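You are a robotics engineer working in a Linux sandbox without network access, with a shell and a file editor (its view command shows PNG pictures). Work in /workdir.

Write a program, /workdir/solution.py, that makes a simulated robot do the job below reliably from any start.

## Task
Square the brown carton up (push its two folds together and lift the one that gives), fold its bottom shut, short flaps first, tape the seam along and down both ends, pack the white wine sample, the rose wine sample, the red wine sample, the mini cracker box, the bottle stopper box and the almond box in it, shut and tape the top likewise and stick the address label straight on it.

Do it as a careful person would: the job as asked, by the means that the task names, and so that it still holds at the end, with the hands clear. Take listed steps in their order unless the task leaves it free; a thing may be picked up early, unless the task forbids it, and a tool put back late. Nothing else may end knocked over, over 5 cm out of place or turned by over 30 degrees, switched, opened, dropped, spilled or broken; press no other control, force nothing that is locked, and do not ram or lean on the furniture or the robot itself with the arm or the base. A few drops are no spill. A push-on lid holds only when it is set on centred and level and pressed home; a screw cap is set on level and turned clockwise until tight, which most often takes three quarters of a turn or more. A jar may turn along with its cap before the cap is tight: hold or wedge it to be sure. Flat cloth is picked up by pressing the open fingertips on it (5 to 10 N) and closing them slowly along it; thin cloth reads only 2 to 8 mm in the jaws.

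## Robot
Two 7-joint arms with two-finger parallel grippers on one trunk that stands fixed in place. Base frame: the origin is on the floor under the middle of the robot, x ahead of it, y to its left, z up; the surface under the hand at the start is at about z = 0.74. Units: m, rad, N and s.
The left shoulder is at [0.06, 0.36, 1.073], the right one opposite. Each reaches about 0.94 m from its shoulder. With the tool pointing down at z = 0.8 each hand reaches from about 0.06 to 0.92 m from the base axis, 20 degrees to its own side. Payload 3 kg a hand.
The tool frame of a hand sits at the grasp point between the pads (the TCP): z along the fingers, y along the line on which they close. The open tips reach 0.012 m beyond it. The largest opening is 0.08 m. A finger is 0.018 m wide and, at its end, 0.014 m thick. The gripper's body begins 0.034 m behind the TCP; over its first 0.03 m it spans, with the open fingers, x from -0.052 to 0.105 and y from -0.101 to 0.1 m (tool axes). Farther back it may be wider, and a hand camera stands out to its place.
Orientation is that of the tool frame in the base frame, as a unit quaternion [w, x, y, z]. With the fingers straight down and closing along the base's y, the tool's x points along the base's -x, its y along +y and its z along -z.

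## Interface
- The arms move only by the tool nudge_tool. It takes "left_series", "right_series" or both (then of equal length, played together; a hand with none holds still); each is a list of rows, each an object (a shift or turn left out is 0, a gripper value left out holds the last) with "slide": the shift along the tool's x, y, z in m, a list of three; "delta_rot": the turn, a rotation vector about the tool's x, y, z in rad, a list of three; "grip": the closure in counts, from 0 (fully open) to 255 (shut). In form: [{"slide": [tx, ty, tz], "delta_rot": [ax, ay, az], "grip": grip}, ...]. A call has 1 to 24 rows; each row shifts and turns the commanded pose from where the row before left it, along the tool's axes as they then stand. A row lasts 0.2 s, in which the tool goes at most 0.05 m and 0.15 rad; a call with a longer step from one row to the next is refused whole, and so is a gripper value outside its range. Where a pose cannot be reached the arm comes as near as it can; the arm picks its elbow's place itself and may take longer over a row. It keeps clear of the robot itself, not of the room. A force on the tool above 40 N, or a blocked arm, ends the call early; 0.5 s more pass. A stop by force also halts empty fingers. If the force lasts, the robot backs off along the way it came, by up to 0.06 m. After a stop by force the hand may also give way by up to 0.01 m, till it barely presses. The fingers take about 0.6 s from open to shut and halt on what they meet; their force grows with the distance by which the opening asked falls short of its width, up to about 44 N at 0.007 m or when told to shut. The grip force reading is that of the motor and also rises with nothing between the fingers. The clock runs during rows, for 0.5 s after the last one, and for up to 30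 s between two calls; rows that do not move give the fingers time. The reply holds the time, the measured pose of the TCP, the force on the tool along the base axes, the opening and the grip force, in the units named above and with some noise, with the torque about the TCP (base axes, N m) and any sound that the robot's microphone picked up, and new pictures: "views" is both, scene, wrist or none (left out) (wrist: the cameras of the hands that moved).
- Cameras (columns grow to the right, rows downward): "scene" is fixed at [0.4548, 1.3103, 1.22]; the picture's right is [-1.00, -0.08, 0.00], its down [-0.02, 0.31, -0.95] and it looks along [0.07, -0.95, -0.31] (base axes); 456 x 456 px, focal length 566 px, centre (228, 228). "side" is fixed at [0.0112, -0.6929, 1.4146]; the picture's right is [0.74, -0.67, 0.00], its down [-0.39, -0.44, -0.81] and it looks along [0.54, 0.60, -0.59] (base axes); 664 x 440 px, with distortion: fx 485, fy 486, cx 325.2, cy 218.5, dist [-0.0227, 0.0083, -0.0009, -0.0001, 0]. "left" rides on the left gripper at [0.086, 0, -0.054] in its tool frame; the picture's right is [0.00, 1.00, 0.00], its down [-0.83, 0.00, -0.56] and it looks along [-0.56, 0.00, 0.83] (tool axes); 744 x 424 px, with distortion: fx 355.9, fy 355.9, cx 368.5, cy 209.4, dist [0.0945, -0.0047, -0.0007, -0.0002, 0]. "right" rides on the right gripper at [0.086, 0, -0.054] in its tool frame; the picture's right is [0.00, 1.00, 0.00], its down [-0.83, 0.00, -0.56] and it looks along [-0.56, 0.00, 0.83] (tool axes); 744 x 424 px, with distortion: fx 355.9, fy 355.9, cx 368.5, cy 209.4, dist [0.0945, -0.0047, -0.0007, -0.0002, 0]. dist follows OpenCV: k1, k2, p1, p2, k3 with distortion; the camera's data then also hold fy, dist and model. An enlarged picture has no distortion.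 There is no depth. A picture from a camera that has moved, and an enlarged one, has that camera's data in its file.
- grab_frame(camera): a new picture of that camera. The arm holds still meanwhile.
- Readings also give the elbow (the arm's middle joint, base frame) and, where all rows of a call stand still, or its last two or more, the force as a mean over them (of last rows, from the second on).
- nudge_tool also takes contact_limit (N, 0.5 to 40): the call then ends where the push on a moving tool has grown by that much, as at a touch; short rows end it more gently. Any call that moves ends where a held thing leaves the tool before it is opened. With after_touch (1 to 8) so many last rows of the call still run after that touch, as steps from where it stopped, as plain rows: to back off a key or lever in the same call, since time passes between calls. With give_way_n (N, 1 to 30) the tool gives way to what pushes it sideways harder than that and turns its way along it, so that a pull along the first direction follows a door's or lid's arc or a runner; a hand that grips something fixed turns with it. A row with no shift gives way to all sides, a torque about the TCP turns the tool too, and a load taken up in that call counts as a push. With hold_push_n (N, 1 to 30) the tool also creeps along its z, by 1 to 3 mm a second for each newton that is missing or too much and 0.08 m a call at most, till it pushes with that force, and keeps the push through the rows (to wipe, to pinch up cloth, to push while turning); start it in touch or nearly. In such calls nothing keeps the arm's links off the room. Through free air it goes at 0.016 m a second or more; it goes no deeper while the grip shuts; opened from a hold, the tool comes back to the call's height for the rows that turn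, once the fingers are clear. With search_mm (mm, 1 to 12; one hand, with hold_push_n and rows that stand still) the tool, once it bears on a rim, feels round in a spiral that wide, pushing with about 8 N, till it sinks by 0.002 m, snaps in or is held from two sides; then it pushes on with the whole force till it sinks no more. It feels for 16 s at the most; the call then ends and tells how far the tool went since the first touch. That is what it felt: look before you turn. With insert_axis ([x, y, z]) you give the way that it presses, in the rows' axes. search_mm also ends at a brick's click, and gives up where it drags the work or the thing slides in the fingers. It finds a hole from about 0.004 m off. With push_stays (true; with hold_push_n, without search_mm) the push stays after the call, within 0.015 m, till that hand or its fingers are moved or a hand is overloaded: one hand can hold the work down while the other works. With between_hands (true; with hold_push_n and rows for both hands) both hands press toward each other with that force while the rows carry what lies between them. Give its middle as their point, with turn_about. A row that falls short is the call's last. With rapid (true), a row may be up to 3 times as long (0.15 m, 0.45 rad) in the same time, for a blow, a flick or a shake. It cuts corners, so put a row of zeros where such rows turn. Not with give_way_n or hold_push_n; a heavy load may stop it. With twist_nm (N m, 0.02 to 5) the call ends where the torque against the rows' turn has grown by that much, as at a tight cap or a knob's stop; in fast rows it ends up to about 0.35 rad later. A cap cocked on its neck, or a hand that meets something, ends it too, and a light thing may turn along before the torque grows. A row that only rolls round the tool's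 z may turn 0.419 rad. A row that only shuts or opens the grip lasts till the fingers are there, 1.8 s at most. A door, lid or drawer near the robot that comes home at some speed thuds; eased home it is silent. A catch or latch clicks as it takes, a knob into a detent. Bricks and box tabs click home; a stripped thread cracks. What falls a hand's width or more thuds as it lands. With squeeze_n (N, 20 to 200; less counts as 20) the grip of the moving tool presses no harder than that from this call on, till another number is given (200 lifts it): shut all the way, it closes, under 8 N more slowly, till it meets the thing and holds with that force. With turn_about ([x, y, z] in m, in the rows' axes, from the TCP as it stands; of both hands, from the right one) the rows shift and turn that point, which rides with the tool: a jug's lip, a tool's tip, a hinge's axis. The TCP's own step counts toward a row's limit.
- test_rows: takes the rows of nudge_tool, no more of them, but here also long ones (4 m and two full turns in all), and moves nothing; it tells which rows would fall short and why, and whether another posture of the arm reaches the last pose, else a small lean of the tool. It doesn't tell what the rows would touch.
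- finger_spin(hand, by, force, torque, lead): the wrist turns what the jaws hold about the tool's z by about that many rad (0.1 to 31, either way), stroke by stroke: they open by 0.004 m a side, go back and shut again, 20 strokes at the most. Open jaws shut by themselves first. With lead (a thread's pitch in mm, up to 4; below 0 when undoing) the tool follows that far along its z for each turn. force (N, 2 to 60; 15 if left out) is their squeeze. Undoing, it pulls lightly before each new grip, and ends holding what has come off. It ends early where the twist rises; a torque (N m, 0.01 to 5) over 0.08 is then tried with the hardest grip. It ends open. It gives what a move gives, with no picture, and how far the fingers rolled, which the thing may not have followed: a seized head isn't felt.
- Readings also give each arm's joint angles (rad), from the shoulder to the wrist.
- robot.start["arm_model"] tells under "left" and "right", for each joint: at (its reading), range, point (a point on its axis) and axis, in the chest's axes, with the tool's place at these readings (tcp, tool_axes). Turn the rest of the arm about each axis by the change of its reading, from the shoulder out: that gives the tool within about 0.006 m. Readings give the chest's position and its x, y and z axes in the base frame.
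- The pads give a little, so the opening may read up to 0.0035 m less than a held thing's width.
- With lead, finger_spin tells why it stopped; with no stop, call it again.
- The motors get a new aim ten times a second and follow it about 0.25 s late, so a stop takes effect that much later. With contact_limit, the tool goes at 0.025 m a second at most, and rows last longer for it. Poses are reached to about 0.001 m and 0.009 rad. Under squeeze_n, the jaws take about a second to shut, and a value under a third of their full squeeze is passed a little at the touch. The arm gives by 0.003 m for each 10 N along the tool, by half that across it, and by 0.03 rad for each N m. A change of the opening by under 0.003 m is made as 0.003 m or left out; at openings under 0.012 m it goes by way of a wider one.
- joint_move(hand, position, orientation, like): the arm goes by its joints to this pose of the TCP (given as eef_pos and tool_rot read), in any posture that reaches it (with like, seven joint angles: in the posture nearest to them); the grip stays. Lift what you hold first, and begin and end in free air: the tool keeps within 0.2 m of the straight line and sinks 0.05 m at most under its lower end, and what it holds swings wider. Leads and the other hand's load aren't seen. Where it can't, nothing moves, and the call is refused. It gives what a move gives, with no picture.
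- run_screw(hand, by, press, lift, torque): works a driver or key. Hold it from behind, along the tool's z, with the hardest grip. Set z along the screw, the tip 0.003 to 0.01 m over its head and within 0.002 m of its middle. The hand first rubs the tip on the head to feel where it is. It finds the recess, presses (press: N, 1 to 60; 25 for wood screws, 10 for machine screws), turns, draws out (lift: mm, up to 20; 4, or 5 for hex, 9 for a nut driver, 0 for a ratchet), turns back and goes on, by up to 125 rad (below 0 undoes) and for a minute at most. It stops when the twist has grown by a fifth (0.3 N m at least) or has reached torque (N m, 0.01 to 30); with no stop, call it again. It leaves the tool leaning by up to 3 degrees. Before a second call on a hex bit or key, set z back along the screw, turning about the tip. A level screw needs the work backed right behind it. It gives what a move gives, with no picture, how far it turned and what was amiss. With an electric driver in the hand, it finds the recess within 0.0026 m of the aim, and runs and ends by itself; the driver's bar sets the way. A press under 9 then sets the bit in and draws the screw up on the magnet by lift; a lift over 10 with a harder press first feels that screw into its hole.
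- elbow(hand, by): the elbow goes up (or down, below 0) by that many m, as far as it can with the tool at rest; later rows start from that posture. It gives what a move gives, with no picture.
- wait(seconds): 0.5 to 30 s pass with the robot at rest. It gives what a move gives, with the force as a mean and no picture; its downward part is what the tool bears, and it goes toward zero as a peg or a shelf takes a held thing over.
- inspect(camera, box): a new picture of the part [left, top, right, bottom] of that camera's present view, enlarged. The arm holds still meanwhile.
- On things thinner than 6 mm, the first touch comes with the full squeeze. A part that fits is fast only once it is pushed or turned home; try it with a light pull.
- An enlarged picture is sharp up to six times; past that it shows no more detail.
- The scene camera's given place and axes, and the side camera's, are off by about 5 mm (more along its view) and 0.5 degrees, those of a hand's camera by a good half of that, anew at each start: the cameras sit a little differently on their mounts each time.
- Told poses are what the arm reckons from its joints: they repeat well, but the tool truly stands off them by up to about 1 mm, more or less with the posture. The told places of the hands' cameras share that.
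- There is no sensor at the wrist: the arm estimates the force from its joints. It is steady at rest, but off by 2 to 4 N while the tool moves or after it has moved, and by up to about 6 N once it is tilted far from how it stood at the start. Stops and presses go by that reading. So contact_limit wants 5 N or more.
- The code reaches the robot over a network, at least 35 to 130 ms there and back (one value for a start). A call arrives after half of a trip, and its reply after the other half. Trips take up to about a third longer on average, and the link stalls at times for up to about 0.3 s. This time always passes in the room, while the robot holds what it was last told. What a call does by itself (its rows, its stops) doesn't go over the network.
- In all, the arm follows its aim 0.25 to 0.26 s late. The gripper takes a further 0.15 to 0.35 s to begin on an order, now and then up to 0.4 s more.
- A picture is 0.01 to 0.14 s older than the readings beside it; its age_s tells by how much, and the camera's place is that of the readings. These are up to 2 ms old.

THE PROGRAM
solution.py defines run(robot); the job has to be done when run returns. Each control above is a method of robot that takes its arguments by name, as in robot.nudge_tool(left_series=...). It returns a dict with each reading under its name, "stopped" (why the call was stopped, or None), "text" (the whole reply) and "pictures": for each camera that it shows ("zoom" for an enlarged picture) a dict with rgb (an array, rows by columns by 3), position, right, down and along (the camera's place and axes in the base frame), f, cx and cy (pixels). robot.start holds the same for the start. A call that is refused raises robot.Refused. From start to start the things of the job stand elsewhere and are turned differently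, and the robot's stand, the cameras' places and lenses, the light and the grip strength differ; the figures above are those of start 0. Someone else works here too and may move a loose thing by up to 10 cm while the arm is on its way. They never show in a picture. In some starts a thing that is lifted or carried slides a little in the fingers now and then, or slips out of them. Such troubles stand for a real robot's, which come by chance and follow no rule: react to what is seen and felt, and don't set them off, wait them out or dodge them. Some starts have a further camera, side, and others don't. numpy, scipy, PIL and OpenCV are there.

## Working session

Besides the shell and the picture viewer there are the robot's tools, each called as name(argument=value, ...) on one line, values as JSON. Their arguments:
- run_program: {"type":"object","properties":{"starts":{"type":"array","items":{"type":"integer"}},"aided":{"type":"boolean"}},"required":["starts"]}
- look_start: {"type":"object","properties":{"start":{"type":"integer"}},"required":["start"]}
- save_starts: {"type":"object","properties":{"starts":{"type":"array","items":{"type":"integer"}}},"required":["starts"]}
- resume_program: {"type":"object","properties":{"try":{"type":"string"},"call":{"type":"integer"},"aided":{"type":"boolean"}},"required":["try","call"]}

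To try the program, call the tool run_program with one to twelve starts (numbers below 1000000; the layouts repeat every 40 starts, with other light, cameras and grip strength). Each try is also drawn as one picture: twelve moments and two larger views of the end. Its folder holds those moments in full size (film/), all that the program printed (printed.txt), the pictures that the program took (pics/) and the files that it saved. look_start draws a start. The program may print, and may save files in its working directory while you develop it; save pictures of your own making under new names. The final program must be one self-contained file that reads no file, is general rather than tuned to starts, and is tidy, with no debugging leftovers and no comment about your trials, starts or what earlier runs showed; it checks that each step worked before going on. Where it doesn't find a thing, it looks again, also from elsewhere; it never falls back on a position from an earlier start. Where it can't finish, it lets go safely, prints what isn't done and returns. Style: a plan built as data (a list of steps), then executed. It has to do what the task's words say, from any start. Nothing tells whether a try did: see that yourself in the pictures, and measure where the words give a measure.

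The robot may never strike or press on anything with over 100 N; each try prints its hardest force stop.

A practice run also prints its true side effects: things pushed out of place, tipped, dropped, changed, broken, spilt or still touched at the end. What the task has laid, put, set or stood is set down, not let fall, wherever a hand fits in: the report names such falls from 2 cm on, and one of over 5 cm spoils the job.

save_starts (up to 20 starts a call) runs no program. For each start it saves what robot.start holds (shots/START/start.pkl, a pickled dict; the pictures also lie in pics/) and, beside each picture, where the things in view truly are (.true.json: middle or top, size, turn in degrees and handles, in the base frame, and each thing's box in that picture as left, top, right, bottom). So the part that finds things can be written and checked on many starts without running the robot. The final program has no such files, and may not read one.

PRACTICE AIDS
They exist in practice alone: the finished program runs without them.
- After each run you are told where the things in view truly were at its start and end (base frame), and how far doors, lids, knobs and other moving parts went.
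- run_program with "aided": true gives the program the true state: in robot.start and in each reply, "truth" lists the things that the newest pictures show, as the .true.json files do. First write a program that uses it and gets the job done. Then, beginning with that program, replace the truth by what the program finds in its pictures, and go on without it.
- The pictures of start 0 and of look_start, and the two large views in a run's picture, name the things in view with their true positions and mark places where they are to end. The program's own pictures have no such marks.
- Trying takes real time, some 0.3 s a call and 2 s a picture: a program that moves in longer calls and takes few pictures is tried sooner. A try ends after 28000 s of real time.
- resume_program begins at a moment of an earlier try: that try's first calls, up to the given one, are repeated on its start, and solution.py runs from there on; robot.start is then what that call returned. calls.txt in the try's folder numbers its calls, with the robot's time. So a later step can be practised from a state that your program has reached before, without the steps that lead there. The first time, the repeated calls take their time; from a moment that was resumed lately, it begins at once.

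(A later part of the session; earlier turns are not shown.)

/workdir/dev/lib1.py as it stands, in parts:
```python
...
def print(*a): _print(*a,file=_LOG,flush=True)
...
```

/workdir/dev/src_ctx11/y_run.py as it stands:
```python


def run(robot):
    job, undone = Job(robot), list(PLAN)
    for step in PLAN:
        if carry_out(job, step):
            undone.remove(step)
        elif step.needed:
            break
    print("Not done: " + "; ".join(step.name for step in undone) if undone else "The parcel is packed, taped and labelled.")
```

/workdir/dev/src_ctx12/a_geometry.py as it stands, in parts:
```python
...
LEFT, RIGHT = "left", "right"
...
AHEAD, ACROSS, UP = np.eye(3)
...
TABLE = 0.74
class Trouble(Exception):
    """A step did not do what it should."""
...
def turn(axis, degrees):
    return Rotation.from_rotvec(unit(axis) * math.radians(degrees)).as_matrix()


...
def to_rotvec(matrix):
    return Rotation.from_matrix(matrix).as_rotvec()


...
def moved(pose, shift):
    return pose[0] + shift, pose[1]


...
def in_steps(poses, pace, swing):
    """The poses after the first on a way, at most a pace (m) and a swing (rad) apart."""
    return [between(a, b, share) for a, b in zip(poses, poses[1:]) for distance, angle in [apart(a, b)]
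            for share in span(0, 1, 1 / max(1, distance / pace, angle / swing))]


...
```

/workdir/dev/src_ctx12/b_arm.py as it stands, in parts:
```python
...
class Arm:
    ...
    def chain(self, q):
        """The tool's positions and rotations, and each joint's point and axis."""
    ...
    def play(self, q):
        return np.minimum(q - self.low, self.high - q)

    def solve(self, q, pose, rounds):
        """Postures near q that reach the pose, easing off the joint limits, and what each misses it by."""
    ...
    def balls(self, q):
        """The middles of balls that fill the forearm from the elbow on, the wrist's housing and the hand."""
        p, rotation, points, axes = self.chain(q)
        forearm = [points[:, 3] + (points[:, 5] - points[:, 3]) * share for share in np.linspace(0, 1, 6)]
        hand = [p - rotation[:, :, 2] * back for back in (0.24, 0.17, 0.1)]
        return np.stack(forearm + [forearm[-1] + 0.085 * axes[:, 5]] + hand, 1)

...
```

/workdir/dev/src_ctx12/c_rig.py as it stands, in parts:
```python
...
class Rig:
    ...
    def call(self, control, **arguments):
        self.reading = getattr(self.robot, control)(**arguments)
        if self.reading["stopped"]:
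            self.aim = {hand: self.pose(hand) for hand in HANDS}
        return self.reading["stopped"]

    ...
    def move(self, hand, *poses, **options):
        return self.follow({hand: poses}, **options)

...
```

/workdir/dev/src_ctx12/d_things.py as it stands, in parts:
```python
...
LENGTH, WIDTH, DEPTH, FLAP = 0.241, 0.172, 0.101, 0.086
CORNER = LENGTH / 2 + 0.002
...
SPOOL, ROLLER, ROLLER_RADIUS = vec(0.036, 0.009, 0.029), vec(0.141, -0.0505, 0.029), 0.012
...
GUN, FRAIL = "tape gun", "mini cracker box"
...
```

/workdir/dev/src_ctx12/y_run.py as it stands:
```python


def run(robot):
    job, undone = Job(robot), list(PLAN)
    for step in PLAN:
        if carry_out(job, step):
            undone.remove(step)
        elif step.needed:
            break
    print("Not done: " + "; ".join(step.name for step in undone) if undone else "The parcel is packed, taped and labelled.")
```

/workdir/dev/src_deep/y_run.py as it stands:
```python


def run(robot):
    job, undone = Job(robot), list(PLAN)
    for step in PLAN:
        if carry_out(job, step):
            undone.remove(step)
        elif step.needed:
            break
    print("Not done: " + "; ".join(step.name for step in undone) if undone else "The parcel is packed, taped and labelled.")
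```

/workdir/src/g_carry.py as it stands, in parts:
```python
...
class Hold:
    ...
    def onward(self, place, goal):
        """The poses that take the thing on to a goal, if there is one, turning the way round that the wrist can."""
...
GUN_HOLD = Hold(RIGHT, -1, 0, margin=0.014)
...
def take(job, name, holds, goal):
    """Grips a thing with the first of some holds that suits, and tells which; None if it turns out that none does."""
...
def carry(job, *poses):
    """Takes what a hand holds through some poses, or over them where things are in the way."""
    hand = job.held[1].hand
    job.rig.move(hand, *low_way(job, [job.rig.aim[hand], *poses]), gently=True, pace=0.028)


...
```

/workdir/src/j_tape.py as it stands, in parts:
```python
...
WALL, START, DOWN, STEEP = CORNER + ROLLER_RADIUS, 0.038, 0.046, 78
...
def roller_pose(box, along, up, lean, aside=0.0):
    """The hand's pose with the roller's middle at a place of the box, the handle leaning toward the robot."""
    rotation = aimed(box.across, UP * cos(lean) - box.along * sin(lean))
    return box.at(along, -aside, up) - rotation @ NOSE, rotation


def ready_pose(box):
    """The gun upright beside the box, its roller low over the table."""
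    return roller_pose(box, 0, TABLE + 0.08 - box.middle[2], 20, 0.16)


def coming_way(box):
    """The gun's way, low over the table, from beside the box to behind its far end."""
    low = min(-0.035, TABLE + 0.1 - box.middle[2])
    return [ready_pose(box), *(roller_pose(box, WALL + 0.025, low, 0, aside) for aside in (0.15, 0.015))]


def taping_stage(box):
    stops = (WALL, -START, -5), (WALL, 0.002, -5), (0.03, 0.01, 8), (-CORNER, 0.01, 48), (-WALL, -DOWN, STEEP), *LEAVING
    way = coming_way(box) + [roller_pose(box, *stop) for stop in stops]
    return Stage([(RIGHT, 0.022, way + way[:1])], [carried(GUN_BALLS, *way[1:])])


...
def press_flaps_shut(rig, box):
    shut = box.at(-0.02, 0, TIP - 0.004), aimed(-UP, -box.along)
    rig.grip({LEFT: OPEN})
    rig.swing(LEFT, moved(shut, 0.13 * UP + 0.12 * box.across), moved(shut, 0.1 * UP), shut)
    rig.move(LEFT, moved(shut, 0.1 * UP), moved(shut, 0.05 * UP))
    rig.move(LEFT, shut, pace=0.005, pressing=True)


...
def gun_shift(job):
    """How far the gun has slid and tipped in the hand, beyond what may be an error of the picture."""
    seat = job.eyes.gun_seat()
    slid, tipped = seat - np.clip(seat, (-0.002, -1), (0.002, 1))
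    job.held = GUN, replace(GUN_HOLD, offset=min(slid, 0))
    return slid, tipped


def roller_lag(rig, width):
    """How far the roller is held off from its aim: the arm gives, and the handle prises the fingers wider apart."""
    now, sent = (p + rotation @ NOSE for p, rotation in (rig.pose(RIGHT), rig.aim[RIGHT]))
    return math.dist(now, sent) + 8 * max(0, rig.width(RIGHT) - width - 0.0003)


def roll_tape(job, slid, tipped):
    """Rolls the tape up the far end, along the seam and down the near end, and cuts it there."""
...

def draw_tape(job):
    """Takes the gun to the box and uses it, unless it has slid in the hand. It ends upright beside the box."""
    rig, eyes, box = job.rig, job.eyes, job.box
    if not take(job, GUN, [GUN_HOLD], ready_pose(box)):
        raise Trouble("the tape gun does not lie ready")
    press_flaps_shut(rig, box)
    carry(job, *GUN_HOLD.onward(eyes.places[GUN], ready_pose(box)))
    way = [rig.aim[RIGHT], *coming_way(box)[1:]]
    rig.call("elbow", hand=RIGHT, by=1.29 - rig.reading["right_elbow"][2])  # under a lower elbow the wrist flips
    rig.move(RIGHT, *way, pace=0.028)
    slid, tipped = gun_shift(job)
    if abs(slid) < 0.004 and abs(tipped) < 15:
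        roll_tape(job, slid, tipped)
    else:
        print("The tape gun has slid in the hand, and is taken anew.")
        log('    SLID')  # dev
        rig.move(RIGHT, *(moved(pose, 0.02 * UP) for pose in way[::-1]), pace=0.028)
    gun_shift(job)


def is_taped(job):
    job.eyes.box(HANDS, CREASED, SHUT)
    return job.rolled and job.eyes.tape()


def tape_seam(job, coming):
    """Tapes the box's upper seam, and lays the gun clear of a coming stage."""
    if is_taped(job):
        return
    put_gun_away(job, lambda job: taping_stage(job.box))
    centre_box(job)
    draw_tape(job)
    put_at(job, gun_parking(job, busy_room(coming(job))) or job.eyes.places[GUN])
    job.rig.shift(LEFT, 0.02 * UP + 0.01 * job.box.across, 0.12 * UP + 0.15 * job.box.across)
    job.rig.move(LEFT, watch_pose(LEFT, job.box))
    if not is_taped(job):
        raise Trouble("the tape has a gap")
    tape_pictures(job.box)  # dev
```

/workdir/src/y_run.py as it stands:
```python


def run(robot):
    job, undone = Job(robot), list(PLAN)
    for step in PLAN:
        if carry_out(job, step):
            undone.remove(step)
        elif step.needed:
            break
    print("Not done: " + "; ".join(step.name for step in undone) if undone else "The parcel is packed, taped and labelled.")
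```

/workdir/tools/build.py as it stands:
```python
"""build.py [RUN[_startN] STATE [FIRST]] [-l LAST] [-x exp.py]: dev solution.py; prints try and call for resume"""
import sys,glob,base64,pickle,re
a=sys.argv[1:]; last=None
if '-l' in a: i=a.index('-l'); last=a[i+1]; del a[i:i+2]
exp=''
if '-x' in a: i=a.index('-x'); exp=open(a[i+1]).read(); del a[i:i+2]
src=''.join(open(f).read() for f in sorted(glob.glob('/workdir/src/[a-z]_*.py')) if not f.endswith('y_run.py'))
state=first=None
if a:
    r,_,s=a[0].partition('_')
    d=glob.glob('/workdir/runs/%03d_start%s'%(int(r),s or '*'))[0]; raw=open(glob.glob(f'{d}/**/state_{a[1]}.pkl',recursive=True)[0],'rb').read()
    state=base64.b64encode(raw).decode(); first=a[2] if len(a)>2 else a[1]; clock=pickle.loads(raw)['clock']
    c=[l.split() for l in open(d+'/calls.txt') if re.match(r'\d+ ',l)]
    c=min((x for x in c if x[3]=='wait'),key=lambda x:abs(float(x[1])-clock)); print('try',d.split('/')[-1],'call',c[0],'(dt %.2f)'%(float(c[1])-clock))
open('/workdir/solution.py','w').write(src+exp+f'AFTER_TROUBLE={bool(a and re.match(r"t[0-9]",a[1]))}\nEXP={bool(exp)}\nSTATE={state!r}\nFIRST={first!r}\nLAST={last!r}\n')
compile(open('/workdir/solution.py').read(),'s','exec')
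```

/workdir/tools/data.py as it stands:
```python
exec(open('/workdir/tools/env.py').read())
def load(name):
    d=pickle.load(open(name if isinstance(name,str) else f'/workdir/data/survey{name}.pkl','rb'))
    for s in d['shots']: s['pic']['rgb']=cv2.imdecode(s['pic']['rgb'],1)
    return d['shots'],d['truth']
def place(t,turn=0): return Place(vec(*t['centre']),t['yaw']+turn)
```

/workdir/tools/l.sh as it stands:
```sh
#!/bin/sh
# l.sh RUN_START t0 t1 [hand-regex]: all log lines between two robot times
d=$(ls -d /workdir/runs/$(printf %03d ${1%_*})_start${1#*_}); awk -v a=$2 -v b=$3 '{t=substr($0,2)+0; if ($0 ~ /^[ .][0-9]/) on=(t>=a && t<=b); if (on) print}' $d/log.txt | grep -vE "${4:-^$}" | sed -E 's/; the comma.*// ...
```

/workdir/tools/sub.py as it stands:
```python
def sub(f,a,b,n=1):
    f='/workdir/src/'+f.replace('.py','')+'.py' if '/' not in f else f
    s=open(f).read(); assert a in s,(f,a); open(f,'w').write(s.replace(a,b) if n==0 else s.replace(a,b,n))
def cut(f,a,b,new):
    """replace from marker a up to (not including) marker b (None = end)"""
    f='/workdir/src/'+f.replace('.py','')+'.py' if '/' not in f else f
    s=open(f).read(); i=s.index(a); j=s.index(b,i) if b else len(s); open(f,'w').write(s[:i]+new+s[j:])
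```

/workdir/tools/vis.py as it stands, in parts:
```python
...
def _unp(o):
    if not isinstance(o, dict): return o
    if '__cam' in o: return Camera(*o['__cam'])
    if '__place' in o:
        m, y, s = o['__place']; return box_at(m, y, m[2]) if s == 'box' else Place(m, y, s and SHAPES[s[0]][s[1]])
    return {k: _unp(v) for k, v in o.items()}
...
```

```bash
cd /workdir && grep -E "^ [0-9.]+ r .*w0.02. \[" runs/090_start1/log.txt | cut -c1-150; cat > tools/k1.py <<'P'
exec(open('/workdir/tools/vis.py').read())
import glob
arm=ARM[RIGHT]; print(arm.low.round(2),arm.high.round(2))
def track(q,poses):
    Q=[q]
    for pose in in_steps(poses,0.01,0.03):
        for _ in range(3):
            p,R,pts,ax=arm.chain(q[None]); e=np.hstack([pose[0]-p[0],to_rotvec(pose[1]@R[0].T)])
            J=np.concatenate([np.cross(ax[0],p[0]-pts[0]),ax[0]],1).T
            q=q+J.T@np.linalg.solve(J@J.T+1e-5*np.eye(6),e)
        Q.append(q)
    return np.array(Q)
def way(box,tip,steep=78):
    st=[(WALL,-START,-5),(WALL,0.002,-5),(0.095,.01,0),(0.03,0.01,8),(-CORNER,0.01,48),(-WALL,0,steep),(-WALL,-DOWN,steep),(-WALL,-DOWN,35)]
    return [(p,R@turn(ACROSS,-tip)) for p,R in (roller_pose(box,*s) for s in st)]
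def seats(run):
    for f in sorted(glob.glob(f'/workdir/runs/{run}/view*_tape*_r.pkl')):
        s=pickle.load(open(f,'rb')); r=s['reading']
        if 0.015<r['right_grip_width']<0.03 and r['right_eef_pos'][0]>0.68:
            q=np.array(r['right_joint angles']); yield r['clock'],q,_unp(s['places'])['carton'],r['right_elbow']
if __name__=='__main__':
  for run,tip in (('090_start1',11),('090_start3',0),('090_start0',0),('090_start20',0)):
    for t,q,box,el in seats(run):
        p,R,_,_=arm.chain(q[None]); Q=track(q,[(p[0],R[0])]+way(box,tip))
        print(run,t,box.middle.round(2),'%.0f'%box.yaw,q.round(2),np.round(el,2),'max5',Q[np.argmax(Q[:,4])].round(2))
P
python3 tools/k1.py
```

```text
 425.2 r [0.25  0.174 1.034] e [15 -3 42] 0.18 F [ 0  2 -2] w0.022 [-0.66  0.14  1.83  2.53  2.86  0.84 -1.15] 
 529.6 r [0.24  0.177 1.016] e [ 4  0 25] 0.08 F [ 2  3 -3] w0.022 [-0.39  0.76  1.51  2.5   2.86  0.76 -1.87] 
 632.9 r [0.255 0.18  1.038] e [19  3 47] 0.21 F [ 2  2 -3] w0.022 [ 2.86  0.3  -1.67  2.52  2.85  0.94 -0.69] 
 641.0 r [0.256 0.182 1.049] e [-103  170   32] 0.50 F [ 2  2 -3] w0.022 [ 2.86  0.54 -1.66  2.53  2.86  0.98 -0.46] 
[-2.86 -1.73 -2.86  0.55 -2.86 -0.58 -3.65] [2.86 1.73 2.86 3.04 2.86 3.12 2.08]
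090_start1 396.0 [0.54 0.18 0.93] -1 [-0.05  1.12  0.92  1.25  1.17  0.74  0.96] [ 0.37 -0.31  1.16] max5 [-0.84 -0.37  2.11  2.57  3.07  1.18 -1.02]
090_start1 501.0 [0.54 0.19 0.93] -1 [-0.04  1.13  0.91  1.24  1.15  0.74  0.97] [ 0.37 -0.31  1.16] max5 [-0.83 -0.38  2.1   2.57  3.07  1.18 -1.01]
090_start1 605.5 [0.54 0.19 0.93] -1 [ 1.    1.12 -0.88  1.27  2.47  1.5   1.14] [ 0.28 -0.14  1.16] max5 [ 2.69  0.94 -1.29  2.57  3.25  1.17 -0.51]
090_start1 709.9 [0.54 0.18 0.93] -2 [-0.06  1.11  0.91  1.27  1.18  0.74  0.95] [ 0.37 -0.31  1.17] max5 [-0.86 -0.35  2.13  2.58  3.07  1.18 -1.05]
090_start1 1347.3 [0.53 0.18 0.84] 0 [-0.03  1.16  0.88  1.23  1.16  0.78  0.94] [ 0.37 -0.31  1.15] max5 [ 0.14  0.53  0.96  2.56  2.8   1.14 -1.68]
090_start1 1427.2 [0.53 0.2  0.84] -2 [-0.02  1.15  0.89  1.25  1.23  0.73  0.87] [ 0.37 -0.3   1.15] max5 [ 0.27  0.54  0.89  2.49  2.9   1.14 -1.69]
090_start3 291.6 [0.53 0.2  0.93] -1 [-0.    1.11  0.89  1.23  1.2   0.73  0.95] [ 0.37 -0.3   1.17] max5 [-0.05  0.35  1.2   2.49  2.65  0.96 -1.42]
090_start3 833.6 [0.53 0.21 0.84] -1 [0.04 1.17 0.85 1.17 1.2  0.76 0.94] [ 0.37 -0.28  1.14] max5 [ 0.07  0.7   1.    2.42  2.52  1.01 -1.67]
090_start0 367.1 [0.53 0.18 0.93] -1 [-0.05  1.1   0.9   1.27  1.18  0.75  0.95] [ 0.37 -0.31  1.17] max5 [-0.16  0.3   1.27  2.55  2.62  1.   -1.37]
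090_start0 956.0 [0.53 0.18 0.84] 0 [-0.03  1.17  0.89  1.23  1.16  0.78  0.93] [ 0.37 -0.3   1.15] max5 [-0.04  0.71  1.05  2.49  2.46  1.   -1.68]
090_start20 358.1 [0.59 0.13 0.93] -6 [-0.16  1.12  0.92  1.26  1.15  0.76  0.97] [ 0.37 -0.34  1.17] max5 [-0.33  0.28  1.32  2.57  2.58  1.01 -1.35]
090_start20 928.8 [0.59 0.13 0.84] -5 [-0.12  1.18  0.87  1.18  1.13  0.8   0.96] [ 0.38 -0.33  1.14] max5 [-0.2   0.72  1.07  2.5   2.41  0.98 -1.67]
```

```bash
cd /workdir && cat > /tmp/k2.py <<'P'
__name__='x'
exec(open('/workdir/tools/k1.py').read())
def elbow(q,z):
    p,R,pts,ax=arm.chain(q[None]); pose=(p[0],R[0])
    for _ in range(400):
        p,R,pts,ax=arm.chain(q[None]); e=pts[0,3,2]-z
        if abs(e)<0.002: break
        J=np.concatenate([np.cross(ax[0],p[0]-pts[0]),ax[0]],1).T; n=np.linalg.svd(J)[2][-1]*0.01
        if (arm.chain((q+n)[None])[2][0,3,2]-pts[0,3,2])*e>0: n=-n
        q=track(q+n,[pose,pose])[-1]
    return q
for run,tip in (('090_start1',11),('090_start1',15),('090_start1',0),('090_start20',12)):
    S=list(seats(run))
    for t,q,box,el in (S[0],S[-1]):
        W=way(box,tip); p,R,_,_=arm.chain(q[None])
        for k,zs in ((2,(None,1.16,1.12)),(4,(1.32,1.28,1.24))):
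            q1=track(q,[(p[0],R[0])]+W[:k+1])[-1]; out=[]
            for z in zs:
                Q=track(elbow(q1,z) if z else q1,W[k:]); B=arm.balls(Q)
                out.append('%s: j5 %.2f play %.2f low %.2f minx %.2f'%(z,Q[:,4].max(),arm.play(Q).min(),B[:,:7,2].min(),B[:,0,0].min()))
            print(run[9:],tip,'%.2f'%box.middle[2],k,'el',arm.balls(q1[None])[0,0].round(2),*out,sep=' | ')
P
python3 /tmp/k2.py
```

```text
[-2.86 -1.73 -2.86  0.55 -2.86 -0.58 -3.65] [2.86 1.73 2.86 3.04 2.86 3.12 2.08]
1 | 11 | 0.93 | 2 | el | [ 0.32 -0.31  1.27] | None: j5 3.07 play -0.21 low 1.04 minx 0.01 | 1.16: j5 0.09 play -0.77 low 0.90 minx 0.33 | 1.12: j5 -0.24 play -0.82 low 0.89 minx 0.29
1 | 11 | 0.93 | 4 | el | [ 0.14 -0.34  1.39] | 1.32: j5 2.91 play -0.05 low 1.01 minx 0.22 | 1.28: j5 2.98 play -0.12 low 0.99 minx 0.28 | 1.24: j5 3.10 play -0.23 low 0.97 minx 0.32
1 | 11 | 0.84 | 2 | el | [ 0.34 -0.3   1.24] | None: j5 2.90 play -0.04 low 0.92 minx 0.20 | 1.16: j5 0.58 play -0.63 low 0.85 minx 0.36 | 1.12: j5 0.13 play -0.76 low 0.83 minx 0.35
1 | 11 | 0.84 | 4 | el | [ 0.2  -0.3   1.36] | 1.32: j5 2.86 play 0.00 low 0.91 minx 0.26 | 1.28: j5 2.83 play 0.03 low 0.90 minx 0.30 | 1.24: j5 2.88 play -0.02 low 0.89 minx 0.33
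1 | 15 | 0.93 | 2 | el | [ 0.31 -0.3   1.27] | None: j5 3.26 play -0.40 low 1.03 minx -0.11 | 1.16: j5 -0.10 play -0.86 low 0.89 minx 0.29 | 1.12: j5 -0.12 play -0.88 low 0.89 minx 0.24
1 | 15 | 0.93 | 4 | el | [-0.02 -0.26  1.37] | 1.32: j5 3.34 play -0.48 low 1.01 minx -0.18 | 1.28: j5 3.37 play -0.51 low 1.00 minx -0.21 | 1.24: j5 3.39 play -0.53 low 0.99 minx -0.22
1 | 15 | 0.84 | 2 | el | [ 0.33 -0.29  1.24] | None: j5 3.02 play -0.15 low 0.93 minx 0.17 | 1.16: j5 0.35 play -0.82 low 0.83 minx 0.34 | 1.12: j5 -0.10 play -0.90 low 0.81 minx 0.31
1 | 15 | 0.84 | 4 | el | [ 0.17 -0.28  1.37] | 1.32: j5 2.97 play -0.10 low 0.91 minx 0.26 | 1.28: j5 2.97 play -0.11 low 0.90 minx 0.30 | 1.24: j5 3.03 play -0.16 low 0.89 minx 0.33
1 | 0 | 0.93 | 2 | el | [ 0.34 -0.33  1.24] | None: j5 2.61 play 0.25 low 1.02 minx 0.18 | 1.16: j5 0.67 play -0.29 low 0.96 minx 0.37 | 1.12: j5 0.26 play -0.37 low 0.92 minx 0.38
1 | 0 | 0.93 | 4 | el | [ 0.21 -0.36  1.36] | 1.32: j5 2.59 play 0.27 low 1.01 minx 0.23 | 1.28: j5 2.58 play 0.28 low 1.00 minx 0.27 | 1.24: j5 2.58 play 0.28 low 0.99 minx 0.31
1 | 0 | 0.84 | 2 | el | [ 0.36 -0.32  1.21] | None: j5 2.56 play 0.30 low 0.91 minx 0.28 | 1.16: j5 1.35 play -0.74 low 0.81 minx 0.25 | 1.12: j5 0.75 play -0.47 low 0.86 minx 0.31
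1 | 0 | 0.84 | 4 | el | [ 0.28 -0.34  1.31] | 1.32: j5 2.57 play 0.29 low 0.92 minx 0.27 | 1.28: j5 2.54 play 0.32 low 0.91 minx 0.31 | 1.24: j5 2.52 play 0.34 low 0.90 minx 0.33
20 | 12 | 0.93 | 2 | el | [ 0.32 -0.34  1.27] | None: j5 3.04 play -0.18 low 1.04 minx 0.05 | 1.16: j5 0.04 play -0.79 low 0.90 minx 0.33 | 1.12: j5 -0.25 play -0.84 low 0.89 minx 0.29
20 | 12 | 0.93 | 4 | el | [ 0.15 -0.36  1.39] | 1.32: j5 2.91 play -0.05 low 1.01 minx 0.22 | 1.28: j5 2.99 play -0.13 low 0.99 minx 0.28 | 1.24: j5 3.11 play -0.25 low 0.97 minx 0.32
20 | 12 | 0.84 | 2 | el | [ 0.34 -0.34  1.23] | None: j5 2.78 play 0.08 low 0.92 minx 0.20 | 1.16: j5 0.49 play -0.58 low 0.86 minx 0.37 | 1.12: j5 0.09 play -0.72 low 0.83 minx 0.37
20 | 12 | 0.84 | 4 | el | [ 0.2  -0.33  1.37] | 1.32: j5 2.75 play 0.11 low 0.91 minx 0.27 | 1.28: j5 2.73 play 0.14 low 0.90 minx 0.30 | 1.24: j5 2.78 play 0.08 low 0.89 minx 0.33
```

```bash
cd /workdir && python3 - <<'P'
exec(open('tools/sub.py').read())
sub('j_tape','''def roller_lag(''','''def straighten_gun(rig, box):
    """Lays the gun's plate against the box's side, which turns it back between the pads."""
    beside = passing_pose(box, 0.075, 0.16)
    rig.move(RIGHT, beside, pace=0.028)
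    rig.move(RIGHT, passing_pose(box, 0.075, WIDTH / 2 + ROLLER[2] + 0.003), beside, pace=0.004)


def roller_lag(''')
cut('j_tape','def coming_way(','def taping_stage','''def passing_pose(box, along, aside):
    """The gun upright at a place beside the box, its roller level with the walls."""
    return roller_pose(box, along, min(-0.035, TABLE + 0.1 - box.middle[2]), 0, aside)


def coming_way(box):
    """The gun's way, low over the table, from beside the box to behind its far end."""
    return [ready_pose(box), *(passing_pose(box, WALL + 0.025, aside) for aside in (0.15, 0.015))]


''')
sub('j_tape','''    rig.move(RIGHT, *way, pace=0.028)
    slid, tipped = gun_shift(job)
''','''    if gun_shift(job)[1] > 3:
        straighten_gun(rig, box)
    rig.move(RIGHT, *way[1:], pace=0.028)
    slid, tipped = gun_shift(job)
''')
P
python3 tools/build.py 90_1 tape -l gun
```

```text
try 090_start1 call 179 (dt 0.00)
```

```bash
cd /workdir && python3 - <<'P'
exec(open('tools/sub.py').read())
cut('j_tape','def draw_tape(','def is_taped','''def fetch_gun(job):
    """Brings the gun upright beside the box, while the left hand holds the flaps shut."""
    rig, ready = job.rig, ready_pose(job.box)
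    if not take(job, GUN, [GUN_HOLD], ready):
        raise Trouble("the tape gun does not lie ready")
    press_flaps_shut(rig, job.box)
    carry(job, *GUN_HOLD.onward(job.eyes.places[GUN], ready))
    rig.call("elbow", hand=RIGHT, by=1.29 - rig.reading["right_elbow"][2])  # under a lower elbow the wrist flips


def use_gun(job):
    """Takes the gun round the box's far end and along the seam, unless it has slid in the hand, and back beside the box."""
    rig, way = job.rig, [job.rig.aim[RIGHT], *coming_way(job.box)[1:]]
    slid, tipped = gun_shift(job)
    if slid < -0.03:
        return
    if tipped > 3:
        straighten_gun(rig, job.box)
    rig.move(RIGHT, *way[1:], pace=0.028)
    slid, tipped = gun_shift(job)
    if abs(slid) < 0.004 and abs(tipped) < 15:
        roll_tape(job, slid, tipped)
    else:
        rig.move(RIGHT, *(moved(pose, 0.02 * UP) for pose in way[::-1]), pace=0.028)
    gun_shift(job)


''')
sub('j_tape','''    draw_tape(job)
''','''    fetch_gun(job)
    use_gun(job)
''')
sub('j_tape','raise Trouble("the tape has a gap")','raise Trouble("the tape has a gap" if job.rolled else "the tape gun has slid in the hand")')
P
python3 tools/build.py 90_1 tape -l gun
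```

```text
try 090_start1 call 179 (dt 0.00)
```

resume_program(try="090_start1", call=179, aided=true)

```text
start 1: the program ran to its end; ended at 483 s after 62 calls; force stops 0; side effects: none; picture: runs/091_start1/film.png
truly, at the start (base frame, m): brown carton middle [0.494, -0.044, 0.742], turned -94.0 degrees; white wine sample middle [0.416, 0.172, 0.758], turned 27.0 degrees; brown carton inside top [0.449, -0.041, 0.828], turned -94.0 degrees; rose wine sample middle [0.555, 0.137, 0.758], turned 42.0 degrees; red wine sample middle [0.727, 0.171, 0.758], turned 58.0 degrees; mini cracker box middle [0.575, 0.282, 0.757], turned -118.0 degrees; bottle stopper box middle [0.49, 0.395, 0.756], turned 162.0 degrees; almond box middle [0.68, 0.338, 0.755], turned 25.0 degrees; address label middle [0.578, -0.606, 0.815], turned -87.0 degrees; brown carton back top flap middle [0.577, -0.219, 0.752], turned to 0.0 degrees (shut 90.0, open 0.0); red tape gun middle [0.64, -0.373, 0.769], turned 20.0 degrees; brown carton right top flap middle [0.571, -0.254, 0.745], turned to -0.0 degrees (shut 90.0, open 0.0); brown carton back wall middle [0.483, -0.213, 0.752], turned to 178.0 degrees (shut 90.0, open 0.0); brown carton right wall middle [0.481, -0.249, 0.745], turned to 2.0 degrees (shut 90.0, open 0.0); brown carton front top flap middle [0.588, -0.05, 0.742], turned to 0.0 degrees (shut 90.0, open 0.0); brown carton left top flap middle [0.586, -0.014, 0.749], turned to 0.0 degrees (shut 90.0, open 0.0)
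truly, at the end (base frame, m): brown carton middle [0.54, 0.271, 0.876], turned 179.0 degrees; white wine sample middle [0.589, 0.45, 0.758], turned 90.0 degrees; brown carton inside top [0.539, 0.184, 0.921], turned 179.0 degrees; rose wine sample middle [0.79, 0.3, 0.758], turned 45.0 degrees; red wine sample middle [0.814, 0.175, 0.758], turned 45.0 degrees; mini cracker box middle [0.665, 0.45, 0.757], turned -90.0 degrees; bottle stopper box middle [0.49, 0.395, 0.756], turned 162.0 degrees; almond box middle [0.68, 0.338, 0.755], turned 25.0 degrees; address label middle [0.578, -0.606, 0.815], turned -87.0 degrees; brown carton back bottom flap middle [0.538, 0.14, 0.927], turned to 90.2 degrees (shut 90.0, open 0.0); brown carton front bottom flap middle [0.54, 0.228, 0.927], turned to 90.2 degrees (shut 90.0, open 0.0); brown carton back wall middle [0.538, 0.097, 0.876], turned to 90.1 degrees (shut 90.0, open 0.0); brown carton left bottom flap middle [0.618, 0.183, 0.923], turned to 90.0 degrees (shut 90.0, open 0.0); brown carton right bottom flap middle [0.46, 0.185, 0.923], turned to 90.0 degrees (shut 90.0, open 0.0); brown carton left wall middle [0.661, 0.183, 0.876], turned to 89.9 degrees (shut 90.0, open 0.0); brown carton right wall middle [0.417, 0.185, 0.876], turned to 89.9 degrees (shut 90.0, open 0.0)
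truly, parts that move: brown carton back top flap turns from 90 (shut) to 0 (open) degrees: 0 at the start, 0 to 0.7 on the way, 0.7 at the end; brown carton right top flap turns from 90 (shut) to 0 (open) degrees: -0 at the start, -0 to -0 on the way, -0 at the end; brown carton back wall turns from 90 (shut) to 0 (open) degrees: 178 at the start, 45 to 178 on the way, 90.1 at the end; brown carton right wall turns from 90 (shut) to 0 (open) degrees: 2 at the start, 2 to 135 on the way, 89.9 at the end; brown carton front top flap turns from 90 (shut) to 0 (open) degrees: 0 at the start, 0 to 2.1 on the way, 1.5 at the end; brown carton left top flap turns from 90 (shut) to 0 (open) degrees: 0 at the start, 0 to 0 on the way, 0 at the end; brown carton back bottom flap turns from 90 (shut) to 0 (open) degrees: 0 at the start, -2.9 to 90.3 on the way, 90.2 at the end; brown carton right bottom flap turns from 90 (shut) to 0 (open) degrees: -0 at the start, -0 to 118.7 on the way, 90 at the end
```

```bash
cd /workdir && sh tools/l.sh 91_1 388 490 "^ [0-9.]+ l" | grep -v "^\.[0-9.]* l" | head -50
```

```text
.389.8 r [0.554 -0.186 0.938] e [-1 1 -1] 0.00 F [1 0 -4] w0.022 
.393.4 r [0.504 0.012 0.996] e [1 1 -1] 0.01 F [1 0 -3] w0.022 
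.395.1 r [0.504 0.011 0.996] e [0 0 0] 0.00 F [1 1 -3] w0.022 
 handle 2.5 [-4.1 0. 0.6 7.3 -1.6] 0.38 [2. 0. 8.]
.396.8 r [0.64 0.008 1.017] e [-1 0 0] 0.01 F [0 2 -4] w0.022 
.401.8 r [0.641 0.008 1.017] e [1 0 0] 0.01 F [1 2 -4] w0.022 
.404.2 r [0.728 0.152 1.015] e [0 0 -2] 0.01 F [2 2 -2] w0.022 
 handle 0.5 [-4.8 -1.4 1. 0.3 0.9] 0.88 [-1. -1. -0.]
 406.3 r [0.709 0.166 1.063] e [1 -1 1] 0.02 F [6 3 -4] w0.023 heard: rip
 411.7 r [0.664 0.168 1.119] e [1 0 1] 0.00 F [4 0 -2] w0.023 heard: rip, rip, rip
 413.1 r [0.664 0.168 1.122] e [0 0 5] 0.02 F [7 3 4] w0.023 
 lag 12.0
 413.8 r [0.665 0.168 1.122] e [0 0 3] 0.02 F [7 3 3] w0.023 
 lag 10.8
.414.6 r [0.663 0.169 1.123] e [-1 1 3] 0.01 F [2 2 0] w0.022 
 lag 4.7
 415.4 r [0.663 0.168 1.121] e [-1 0 3] 0.01 F [3 2 6] w0.022 heard: rip
 NOTE felt -3.3
 417.0 r [0.664 0.168 1.121] e [0 0 3] 0.01 F [3 2 7] w0.022 
 417.9 r [0.664 0.168 1.121] e [0 0 3] 0.01 F [3 0 7] w0.022 
 428.5 r [0.301 0.174 1.084] e [-1 -1 2] 0.01 F [1 2 0] w0.022 heard: rip, rip, rip, rip
.432.9 r [0.232 0.177 0.994] e [-3 1 2] 0.01 F [-1 2 -1] w0.022 
 lag 3.7
 435.9 r [0.236 0.177 0.958] e [-4 1 2] 0.02 F [-5 2 -1] w0.022 heard: rip, rip
 NOTE wall 6 w1.0
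 440.6 r [0.328 0.175 1.05 ] e [-3 1 2] 0.01 F [-2 3 -3] w0.023 heard: snap
.445.5 r [0.502 0.012 0.999] e [-1 1 1] 0.01 F [1 2 -3] w0.022 
 handle 8.0 [-9.3 -0.3 1.5 -0.1 0.3] 0.89 [-4. -1. -1.]
.451.2 r [0.587 -0.312 0.879] e [-2 -1 1] 0.01 F [0 2 -5] w0.022 
.454.1 r [0.613 -0.4 0.828] e [1 0 0] 0.01 F [1 0 -4] w0.022 
.455.9 r [0.612 -0.401 0.804] e [0 0 1] 0.01 F [-1 -1 -1] w0.022 
 458.9 r [0.613 -0.402 0.783] e [0 -1 3] 0.01 F [-1 0 0] w0.022 row 12 (right hand): changed by as mu
.460.1 r [0.611 -0.401 0.783] e [-1 0 0] 0.00 F [0 0 0] w0.050 
.462.1 r [0.612 -0.4 1.06 ] e [0 1 0] 0.01 F [0 0 0] w0.050 
. find tape gun 0.51 1.00 95 [0.6426 -0.3704 19.9928]
. unmoved 1.00 95 0.003
 CMP tape gun [0.643 -0.37 ] 20 err [111 -394] 23.0 tilt 90
 470.1 r [0.531 -0.085 1.12 ] jm [0.05 -0.11 0.4 2.1 0.32 1.05 -1.25] 
 carton [0.539 0.1849 -0.5519 -0.4568 90. 87.3326 90. 88.9669] 396 0.92 [0. 0.]
 CMP box [0.539 0.185] -1 err [0 1] 0.0 l90 r90 f90 b90 w90 z0.927
 tape 1 [40 39 40 41 40 40 40 40 38 36 32 25] [16 16 16 15 15 15 17 17 16 17 16 10 2 1 0]
 477.9 r [0.399 0.096 1.027] jm [0.51 0.04 0.44 2.18 -0.16 0.78 0.69] 
 481.4 r [0.536 -0.085 1.12 ] jm [0.28 -0.09 0.18 2.09 0.29 1.04 -1.24] 
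 tape -1 [47 46 46 44 56 59 57 42 39 38 36 44] [40 37 35 34 32 31 29 28 28 28 27 11 1 1 1]
```

```bash
cd /workdir && python3 - <<'P'
exec(open('tools/sub.py').read())
cut('j_tape','def straighten_gun(','def roller_lag','''def straighten_gun(rig, box):
    """From behind the box, lays the gun's plate against the box's side, which turns it back between the pads."""
    (_, corner, behind), beside = coming_way(box), passing_pose(box, 0.075, 0.16)
    rig.move(RIGHT, corner, beside, pace=0.028)
    rig.move(RIGHT, passing_pose(box, 0.075, WIDTH / 2 + ROLLER[2] + 0.003), pace=0.004)
    rig.move(RIGHT, beside, corner, behind, pace=0.028)


''')
sub('j_tape','''    slid, tipped = gun_shift(job)
    if slid < -0.03:
        return
    if tipped > 3:
        straighten_gun(rig, job.box)
    rig.move(RIGHT, *way[1:], pace=0.028)
    slid, tipped = gun_shift(job)
''','''    if gun_shift(job)[0] < -0.03:
        return
    rig.move(RIGHT, *way[1:], pace=0.028)
    slid, tipped = gun_shift(job)
    if tipped > 3:
        straighten_gun(rig, job.box)
        slid, tipped = gun_shift(job)
''')
P
sh tools/l.sh 90_16 195 212 | head -30; echo; sh tools/l.sh 90_16 825 850 | head -24; grep -B3 -A5 REFUSED runs/090_start16/log.txt | cut -c1-200
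```

```text
 195.1 l [0.507 0.245 1.034] jm [0.13 -0.25 0.09 2.46 0.18 0.86 -1.13] 
.197.7 l [0.503 0.256 0.783] e [0 0 -1] 0.00 F [0 0 0] w0.048 
.197.7 r [0.656 -0.179 0.785] e [0 1 1] 0.01 F [0 -1 2] w0.048 
.200.5 l [0.507 0.246 0.755] e [1 0 1] 0.00 F [0 1 -1] w0.048 
.200.5 r [0.653 -0.172 0.754] e [0 0 0] 0.00 F [0 0 0] w0.048 
 203.8 r [0.647 -0.155 0.754] e [9 -25 1] 0.00 F [1 0 0] w0.048 row 14 (right hand): changed by as mu
 205.4 l [0.506 0.251 0.755] e [-1 3 0] 0.00 F [-3 9 0] w0.048 
 205.4 r [0.646 -0.152 0.76 ] e [2 -5 -1] 0.00 F [5 -8 0] w0.048 
 206.4 l [0.505 0.252 0.755] e [-1 3 0] 0.00 F [-5 11 2] w0.048 
 206.4 r [0.646 -0.151 0.76 ] e [3 -6 0] 0.00 F [5 -13 0] w0.048 
 207.4 l [0.505 0.253 0.755] e [-1 4 0] 0.01 F [-6 14 2] w0.048 
 207.4 r [0.646 -0.15 0.76 ] e [3 -8 0] 0.00 F [6 -15 0] w0.048 
 208.4 l [0.505 0.254 0.755] e [-1 6 0] 0.01 F [-7 17 2] w0.048 
 208.4 r [0.645 -0.149 0.76 ] e [4 -10 0] 0.01 F [8 -19 0] w0.048 
 211.0 r [0.641 -0.133 0.833] e [4 -8 -3] 0.01 F [2 -3 0] w0.048 row 9 (right hand): passed its limit 
TROUBLE stopped in row 9 (right hand): passed its limit at 40 N (the readings are from after the @square_up:1467 squeeze_folds:1443 move:324

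.826.5 l [0.551 0.162 1.059] e [0 0 -1] 0.00 F [1 1 -1] w0.039 
.827.6 l [0.551 0.162 1.059] e [0 0 0] 0.00 F [1 1 -1] w0.054 
 829.3 l [0.546 0.346 1.06 ] jm [-0.01 -0.17 0.04 2.29 0.01 1.02 -1.45] 
.830.5 l [0.548 0.345 0.932] e [1 -1 0] 0.01 F [1 0 0] w0.054 
.831.8 l [0.546 0.346 0.819] e [-1 0 0] 0.01 F [0 0 0] w0.054 
. find bottle stopper box 0.47 0.55 283 [0.541 0.3507 89.8516]
. find bottle stopper box 0.47 0.57 331 [0.5425 0.3727 2.1157]
. unmoved 0.51 164 0.005
 CMP bottle stopper box [0.541 0.351] 90 err [1 -1] -0.1 
.834.1 l [0.541 0.346 0.799] e [0 0 0] 0.00 F [1 1 1] w0.054 
 837.3 l [0.545 0.344 0.786] e [4 -2 17] 0.01 F [0 0 0] w0.054 row 8 (left hand): the arm was blocked (forearm on somethin
TROUBLE stopped in row 8 (left hand): the arm was blocked (forearm on something outside)
.840.4 l [0.545 0.344 0.816] e [0 0 0] 0.00 F [1 1 -1] w0.054 
.840.4 r [0.532 -0.098 1.149] e [0 0 0] 0.00 F [0 1 -1] w0.080 
 842.5 r [0.42 -0.46 1.14] jm [-0.26 -0.58 -0.01 2.46 -0. 1.27 -0.27] 
.844.6 l [0.545 0.344 1.061] e [0 0 1] 0.00 F [0 0 -1] w0.054 
 847.1 l [0.42 0.461 1.14 ] jm [-0.26 -0.58 -0.01 2.45 -0.01 1.27 -0.26] 
.980.3 l [0.688 0.163 0.959] e [0 1 1] 0.00 F [1 1 0] w0.080  
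.980.3 r [0.413 0.161 0.959] e [1 0 1] 0.00 F [0 0 1] w0.080  
.982.4 r [ 0.415 -0.14   1.039] e [ 0 -1  0] 0.00 F [0 0 0] w0.080  
  REFUSED right [ 0.5511 -0.0823  1.12  ] it found no way there; nothing moved
 987.7 r [ 0.42 -0.46  1.14] jm [-0.26 -0.58 -0.01  2.45 -0.    1.27 -0.27] 
 990.6 r [ 0.551 -0.083  1.12 ] jm [ 0.27 -0.05  0.17  2.04  0.28  1.05 -1.25] 
    carton [ 0.5501  0.1903  0.4263  0.0199 72.      0.1817 72.     12.517 ] 166 0.87 [0. 0.]
    CMP box [0.55 0.19] 0 err [0 2] -0.1 l70 r71 f-2 b1 w90 z0.843
.992.6 l [0.55  0.239 0.901] e [ 0 -1  0] 0.00 F [0 0 0] w0.080  
```

```bash
cd /workdir && cat src/i_flaps.py; sh tools/l.sh 90_8 935 966 | head -40
```

```text
# ---------------------------------------------------------------- folding the flaps
# The box's length points away from the robot, its "across" to the robot's left.

STANDING, CREASED, SHUT = (0, 0, 0, 0), (75, 50, 75, 50), (90, 90, 90, 90)
FOLD_STATES = STANDING, (72, 0, 72, 0), (75, 50, 75, 0), (75, 0, 75, 50), CREASED, SHUT


def short_flap_pose(box, hand, angle):
    """An open hand whose inner finger has folded the short flap at its end to an angle."""
    end, camera = (1 if hand == far_hand(box) else -1), SIDE[far_hand(box)]
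    lever = np.interp(angle, [0, 40], [0.06, 0.05])
    inward = lever * sin(angle) - 0.002 * cos(angle) - np.interp(angle, [80, 110], [0.054, 0.042])
    height = lever * cos(angle) + 0.002 * sin(angle) - 0.004 + TIP
    return box.at(end * (LENGTH / 2 - inward), -0.0265 * camera, height), aimed(-UP, camera * box.across)


def edge_pose(box, hand, angle, press, lean=15):
    """An open hand with both fingertips on the edge of the long flap at its side, folded to an angle."""
    outward = SIDE[hand] * box.across
    rotation = leaning(outward, lean, outward)
    edge = box.at(0, SIDE[hand] * (WIDTH / 2 - FLAP * sin(angle)), FLAP * cos(angle) + 0.00175 * sin(angle) - press)
    return edge - TIP * rotation[:, 2], rotation


def folding_stage(box):
    return Stage([(hand, OPEN, [short_flap_pose(box, hand, angle) for angle in (-15, 40, 122)]) for hand in HANDS],
                 [place_balls(box)])


def fold_short_flaps(rig, box):
    """Folds both short flaps well past level and holds them there, so that they stay nearly shut."""
    far = far_hand(box)

    def sweep(first, last):
        rig.follow({hand: [short_flap_pose(box, hand, a) for a in span(first, last, 8)] for hand in HANDS},
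                   pressing=True)

    for hand in (OTHER[far], far):
        ready = short_flap_pose(box, hand, -15)
        above = moved(ready, 0.05 * UP)
        aside = moved(above, 0.08 * UP + 0.15 * SIDE[hand] * box.across - 0.05 * box.along * (hand == far))
        rig.swing(hand, aside, above, ready, short_flap_pose(box, hand, 122))
        rig.move(hand, above, ready)
    sweep(-15, 122)
    rig.wait(5)
    sweep(122, 50)
    rig.follow({hand: [(at_height(rig.aim[hand][0], box.middle[2] + 0.115), rig.aim[hand][1])] for hand in HANDS})


def crease_long_flap(job, hand, midway=None):
    """Folds a long flap flat, and holds it there so that it stays half shut."""
    rig, box = job.rig, job.box

    def pressed(angle):
        return edge_pose(box, hand, angle, 0.0045, np.interp(angle, [0, 35, 60], [15, 30, 15]) if midway else 15)

    rig.move(hand, edge_pose(box, hand, 0, -0.05), edge_pose(box, hand, 0, -0.012))
    rig.move(hand, pressed(0), pace=0.002, pressing=True)
    rig.move(hand, *map(pressed, span(0, 35, 4)), pressing=True)
    job.creased.add(hand)
    if midway:
        midway()
    rig.move(hand, *map(pressed, span(35, 88, 5)), pressing=True)
    rig.wait(4)
    rig.move(hand, *(edge_pose(box, hand, a, np.interp(a, [30, 88], [-0.005, 0.002])) for a in span(88, 30, 7)))
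    rig.move(hand, moved(rig.aim[hand], 0.06 * UP + 0.1 * SIDE[hand] * box.across), watch_pose(hand, box))


def fold_three_flaps(job):
    """Short flaps first; one hand holds them down till the first long flap is over them."""
    rig, holder = job.rig, far_hand(job.box)
    folder = OTHER[holder]
    fold_short_flaps(rig, job.box)
    rig.shift(folder, 0.3 * SIDE[folder] * job.box.across + 0.08 * UP)
    rig.swing(folder, watch_pose(folder, job.box), *(edge_pose(job.box, folder, angle, 0) for angle in (0, 88)))
    job.eyes.box([folder], (72, 0, 72, 0))
    box = job.box
    hold = box.at(0, 0.05 * SIDE[holder], TIP - 0.004), aimed(-UP, SIDE[holder] * box.across)

    def let_go():
        rig.shift(holder, 0.03 * UP, pace=0.01)
        rig.shift(holder, 0.085 * UP)
        rig.move(holder, watch_pose(holder, box))

    rig.move(holder, moved(hold, 0.11 * UP), moved(hold, 0.05 * UP))
    rig.move(holder, hold, pace=0.005, pressing=True)
    crease_long_flap(job, folder, midway=let_go)


def fold_flaps(job):
    rig, eyes = job.rig, job.eyes
    rig.grip({LEFT: OPEN, RIGHT: OPEN})
    for _ in range(4):
        eyes.box(HANDS, *FOLD_STATES)
        left_to_do = set(HANDS) - job.creased or eyes.upright_flaps()
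        if not left_to_do:
            return
        if job.creased:
            crease_long_flap(job, min(left_to_do))
        else:
            centre_box(job)
            fold_three_flaps(job)
    raise Trouble("a long flap stands up again")
 935.1 r [0.554 0.126 0.925] e [0 0 5] 0.01 F [-1 1 6] w0.080 
.936.5 l [0.553 0.218 0.881] e [-1 0 0] 0.00 F [1 1 -1] w0.080 
 936.5 r [0.554 0.126 0.925] e [0 0 4] 0.01 F [-1 2 7] w0.080 
.937.5 l [0.552 0.218 0.967] e [-1 0 0] 0.00 F [2 1 -1] w0.080 
.940.1 l [0.553 0.437 1.12 ] e [2 -2 0] 0.01 F [2 0 -1] w0.080 
.942.9 r [0.555 0.164 0.859] e [1 -1 4] 0.00 F [0 -2 6] w0.080 
.950.0 r [0.554 0.122 0.935] e [-1 0 0] 0.00 F [1 2 -1] w0.080 
.952.0 r [0.557 -0.102 1.12 ] e [0 -1 0] 0.00 F [1 2 -1] w0.080 
 carton [0.5539 0.1671 0.581 0.0445 79.5983 -0.6679 78.723 50.7457] 351 0.76 [0. 0.]
 CMP box [0.554 0.167] 1 err [0 1] 0.0 l87 r87 f-2 b51 w90 z0.843
.955.2 l [0.552 0.258 0.952] e [-1 2 0] 0.01 F [2 0 -1] w0.080 
 957.6 l [0.553 0.256 0.941] e [0 0 5] 0.00 F [-6 1 15] w0.080 
 960.0 l [0.554 0.205 0.927] e [0 -2 5] 0.00 F [-4 -3 13] w0.080 
 963.1 l [0.554 0.171 0.86 ] e [1 1 5] 0.00 F [1 1 3] w0.080 row 11 (left hand): passed its limit 
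TROUBLE stopped in row 11 (left hand): passed its limit at 40 N (the readings are from after the @fold_flaps:1600 crease_long_flap:1564 move
.965.5 l [0.554 0.178 0.888] e [0 -1 -1] 0.00 F [0 2 0] w0.080 
.965.5 r [0.556 -0.109 1.149] e [0 0 0] 0.00 F [-1 0 -2] w0.080 
```

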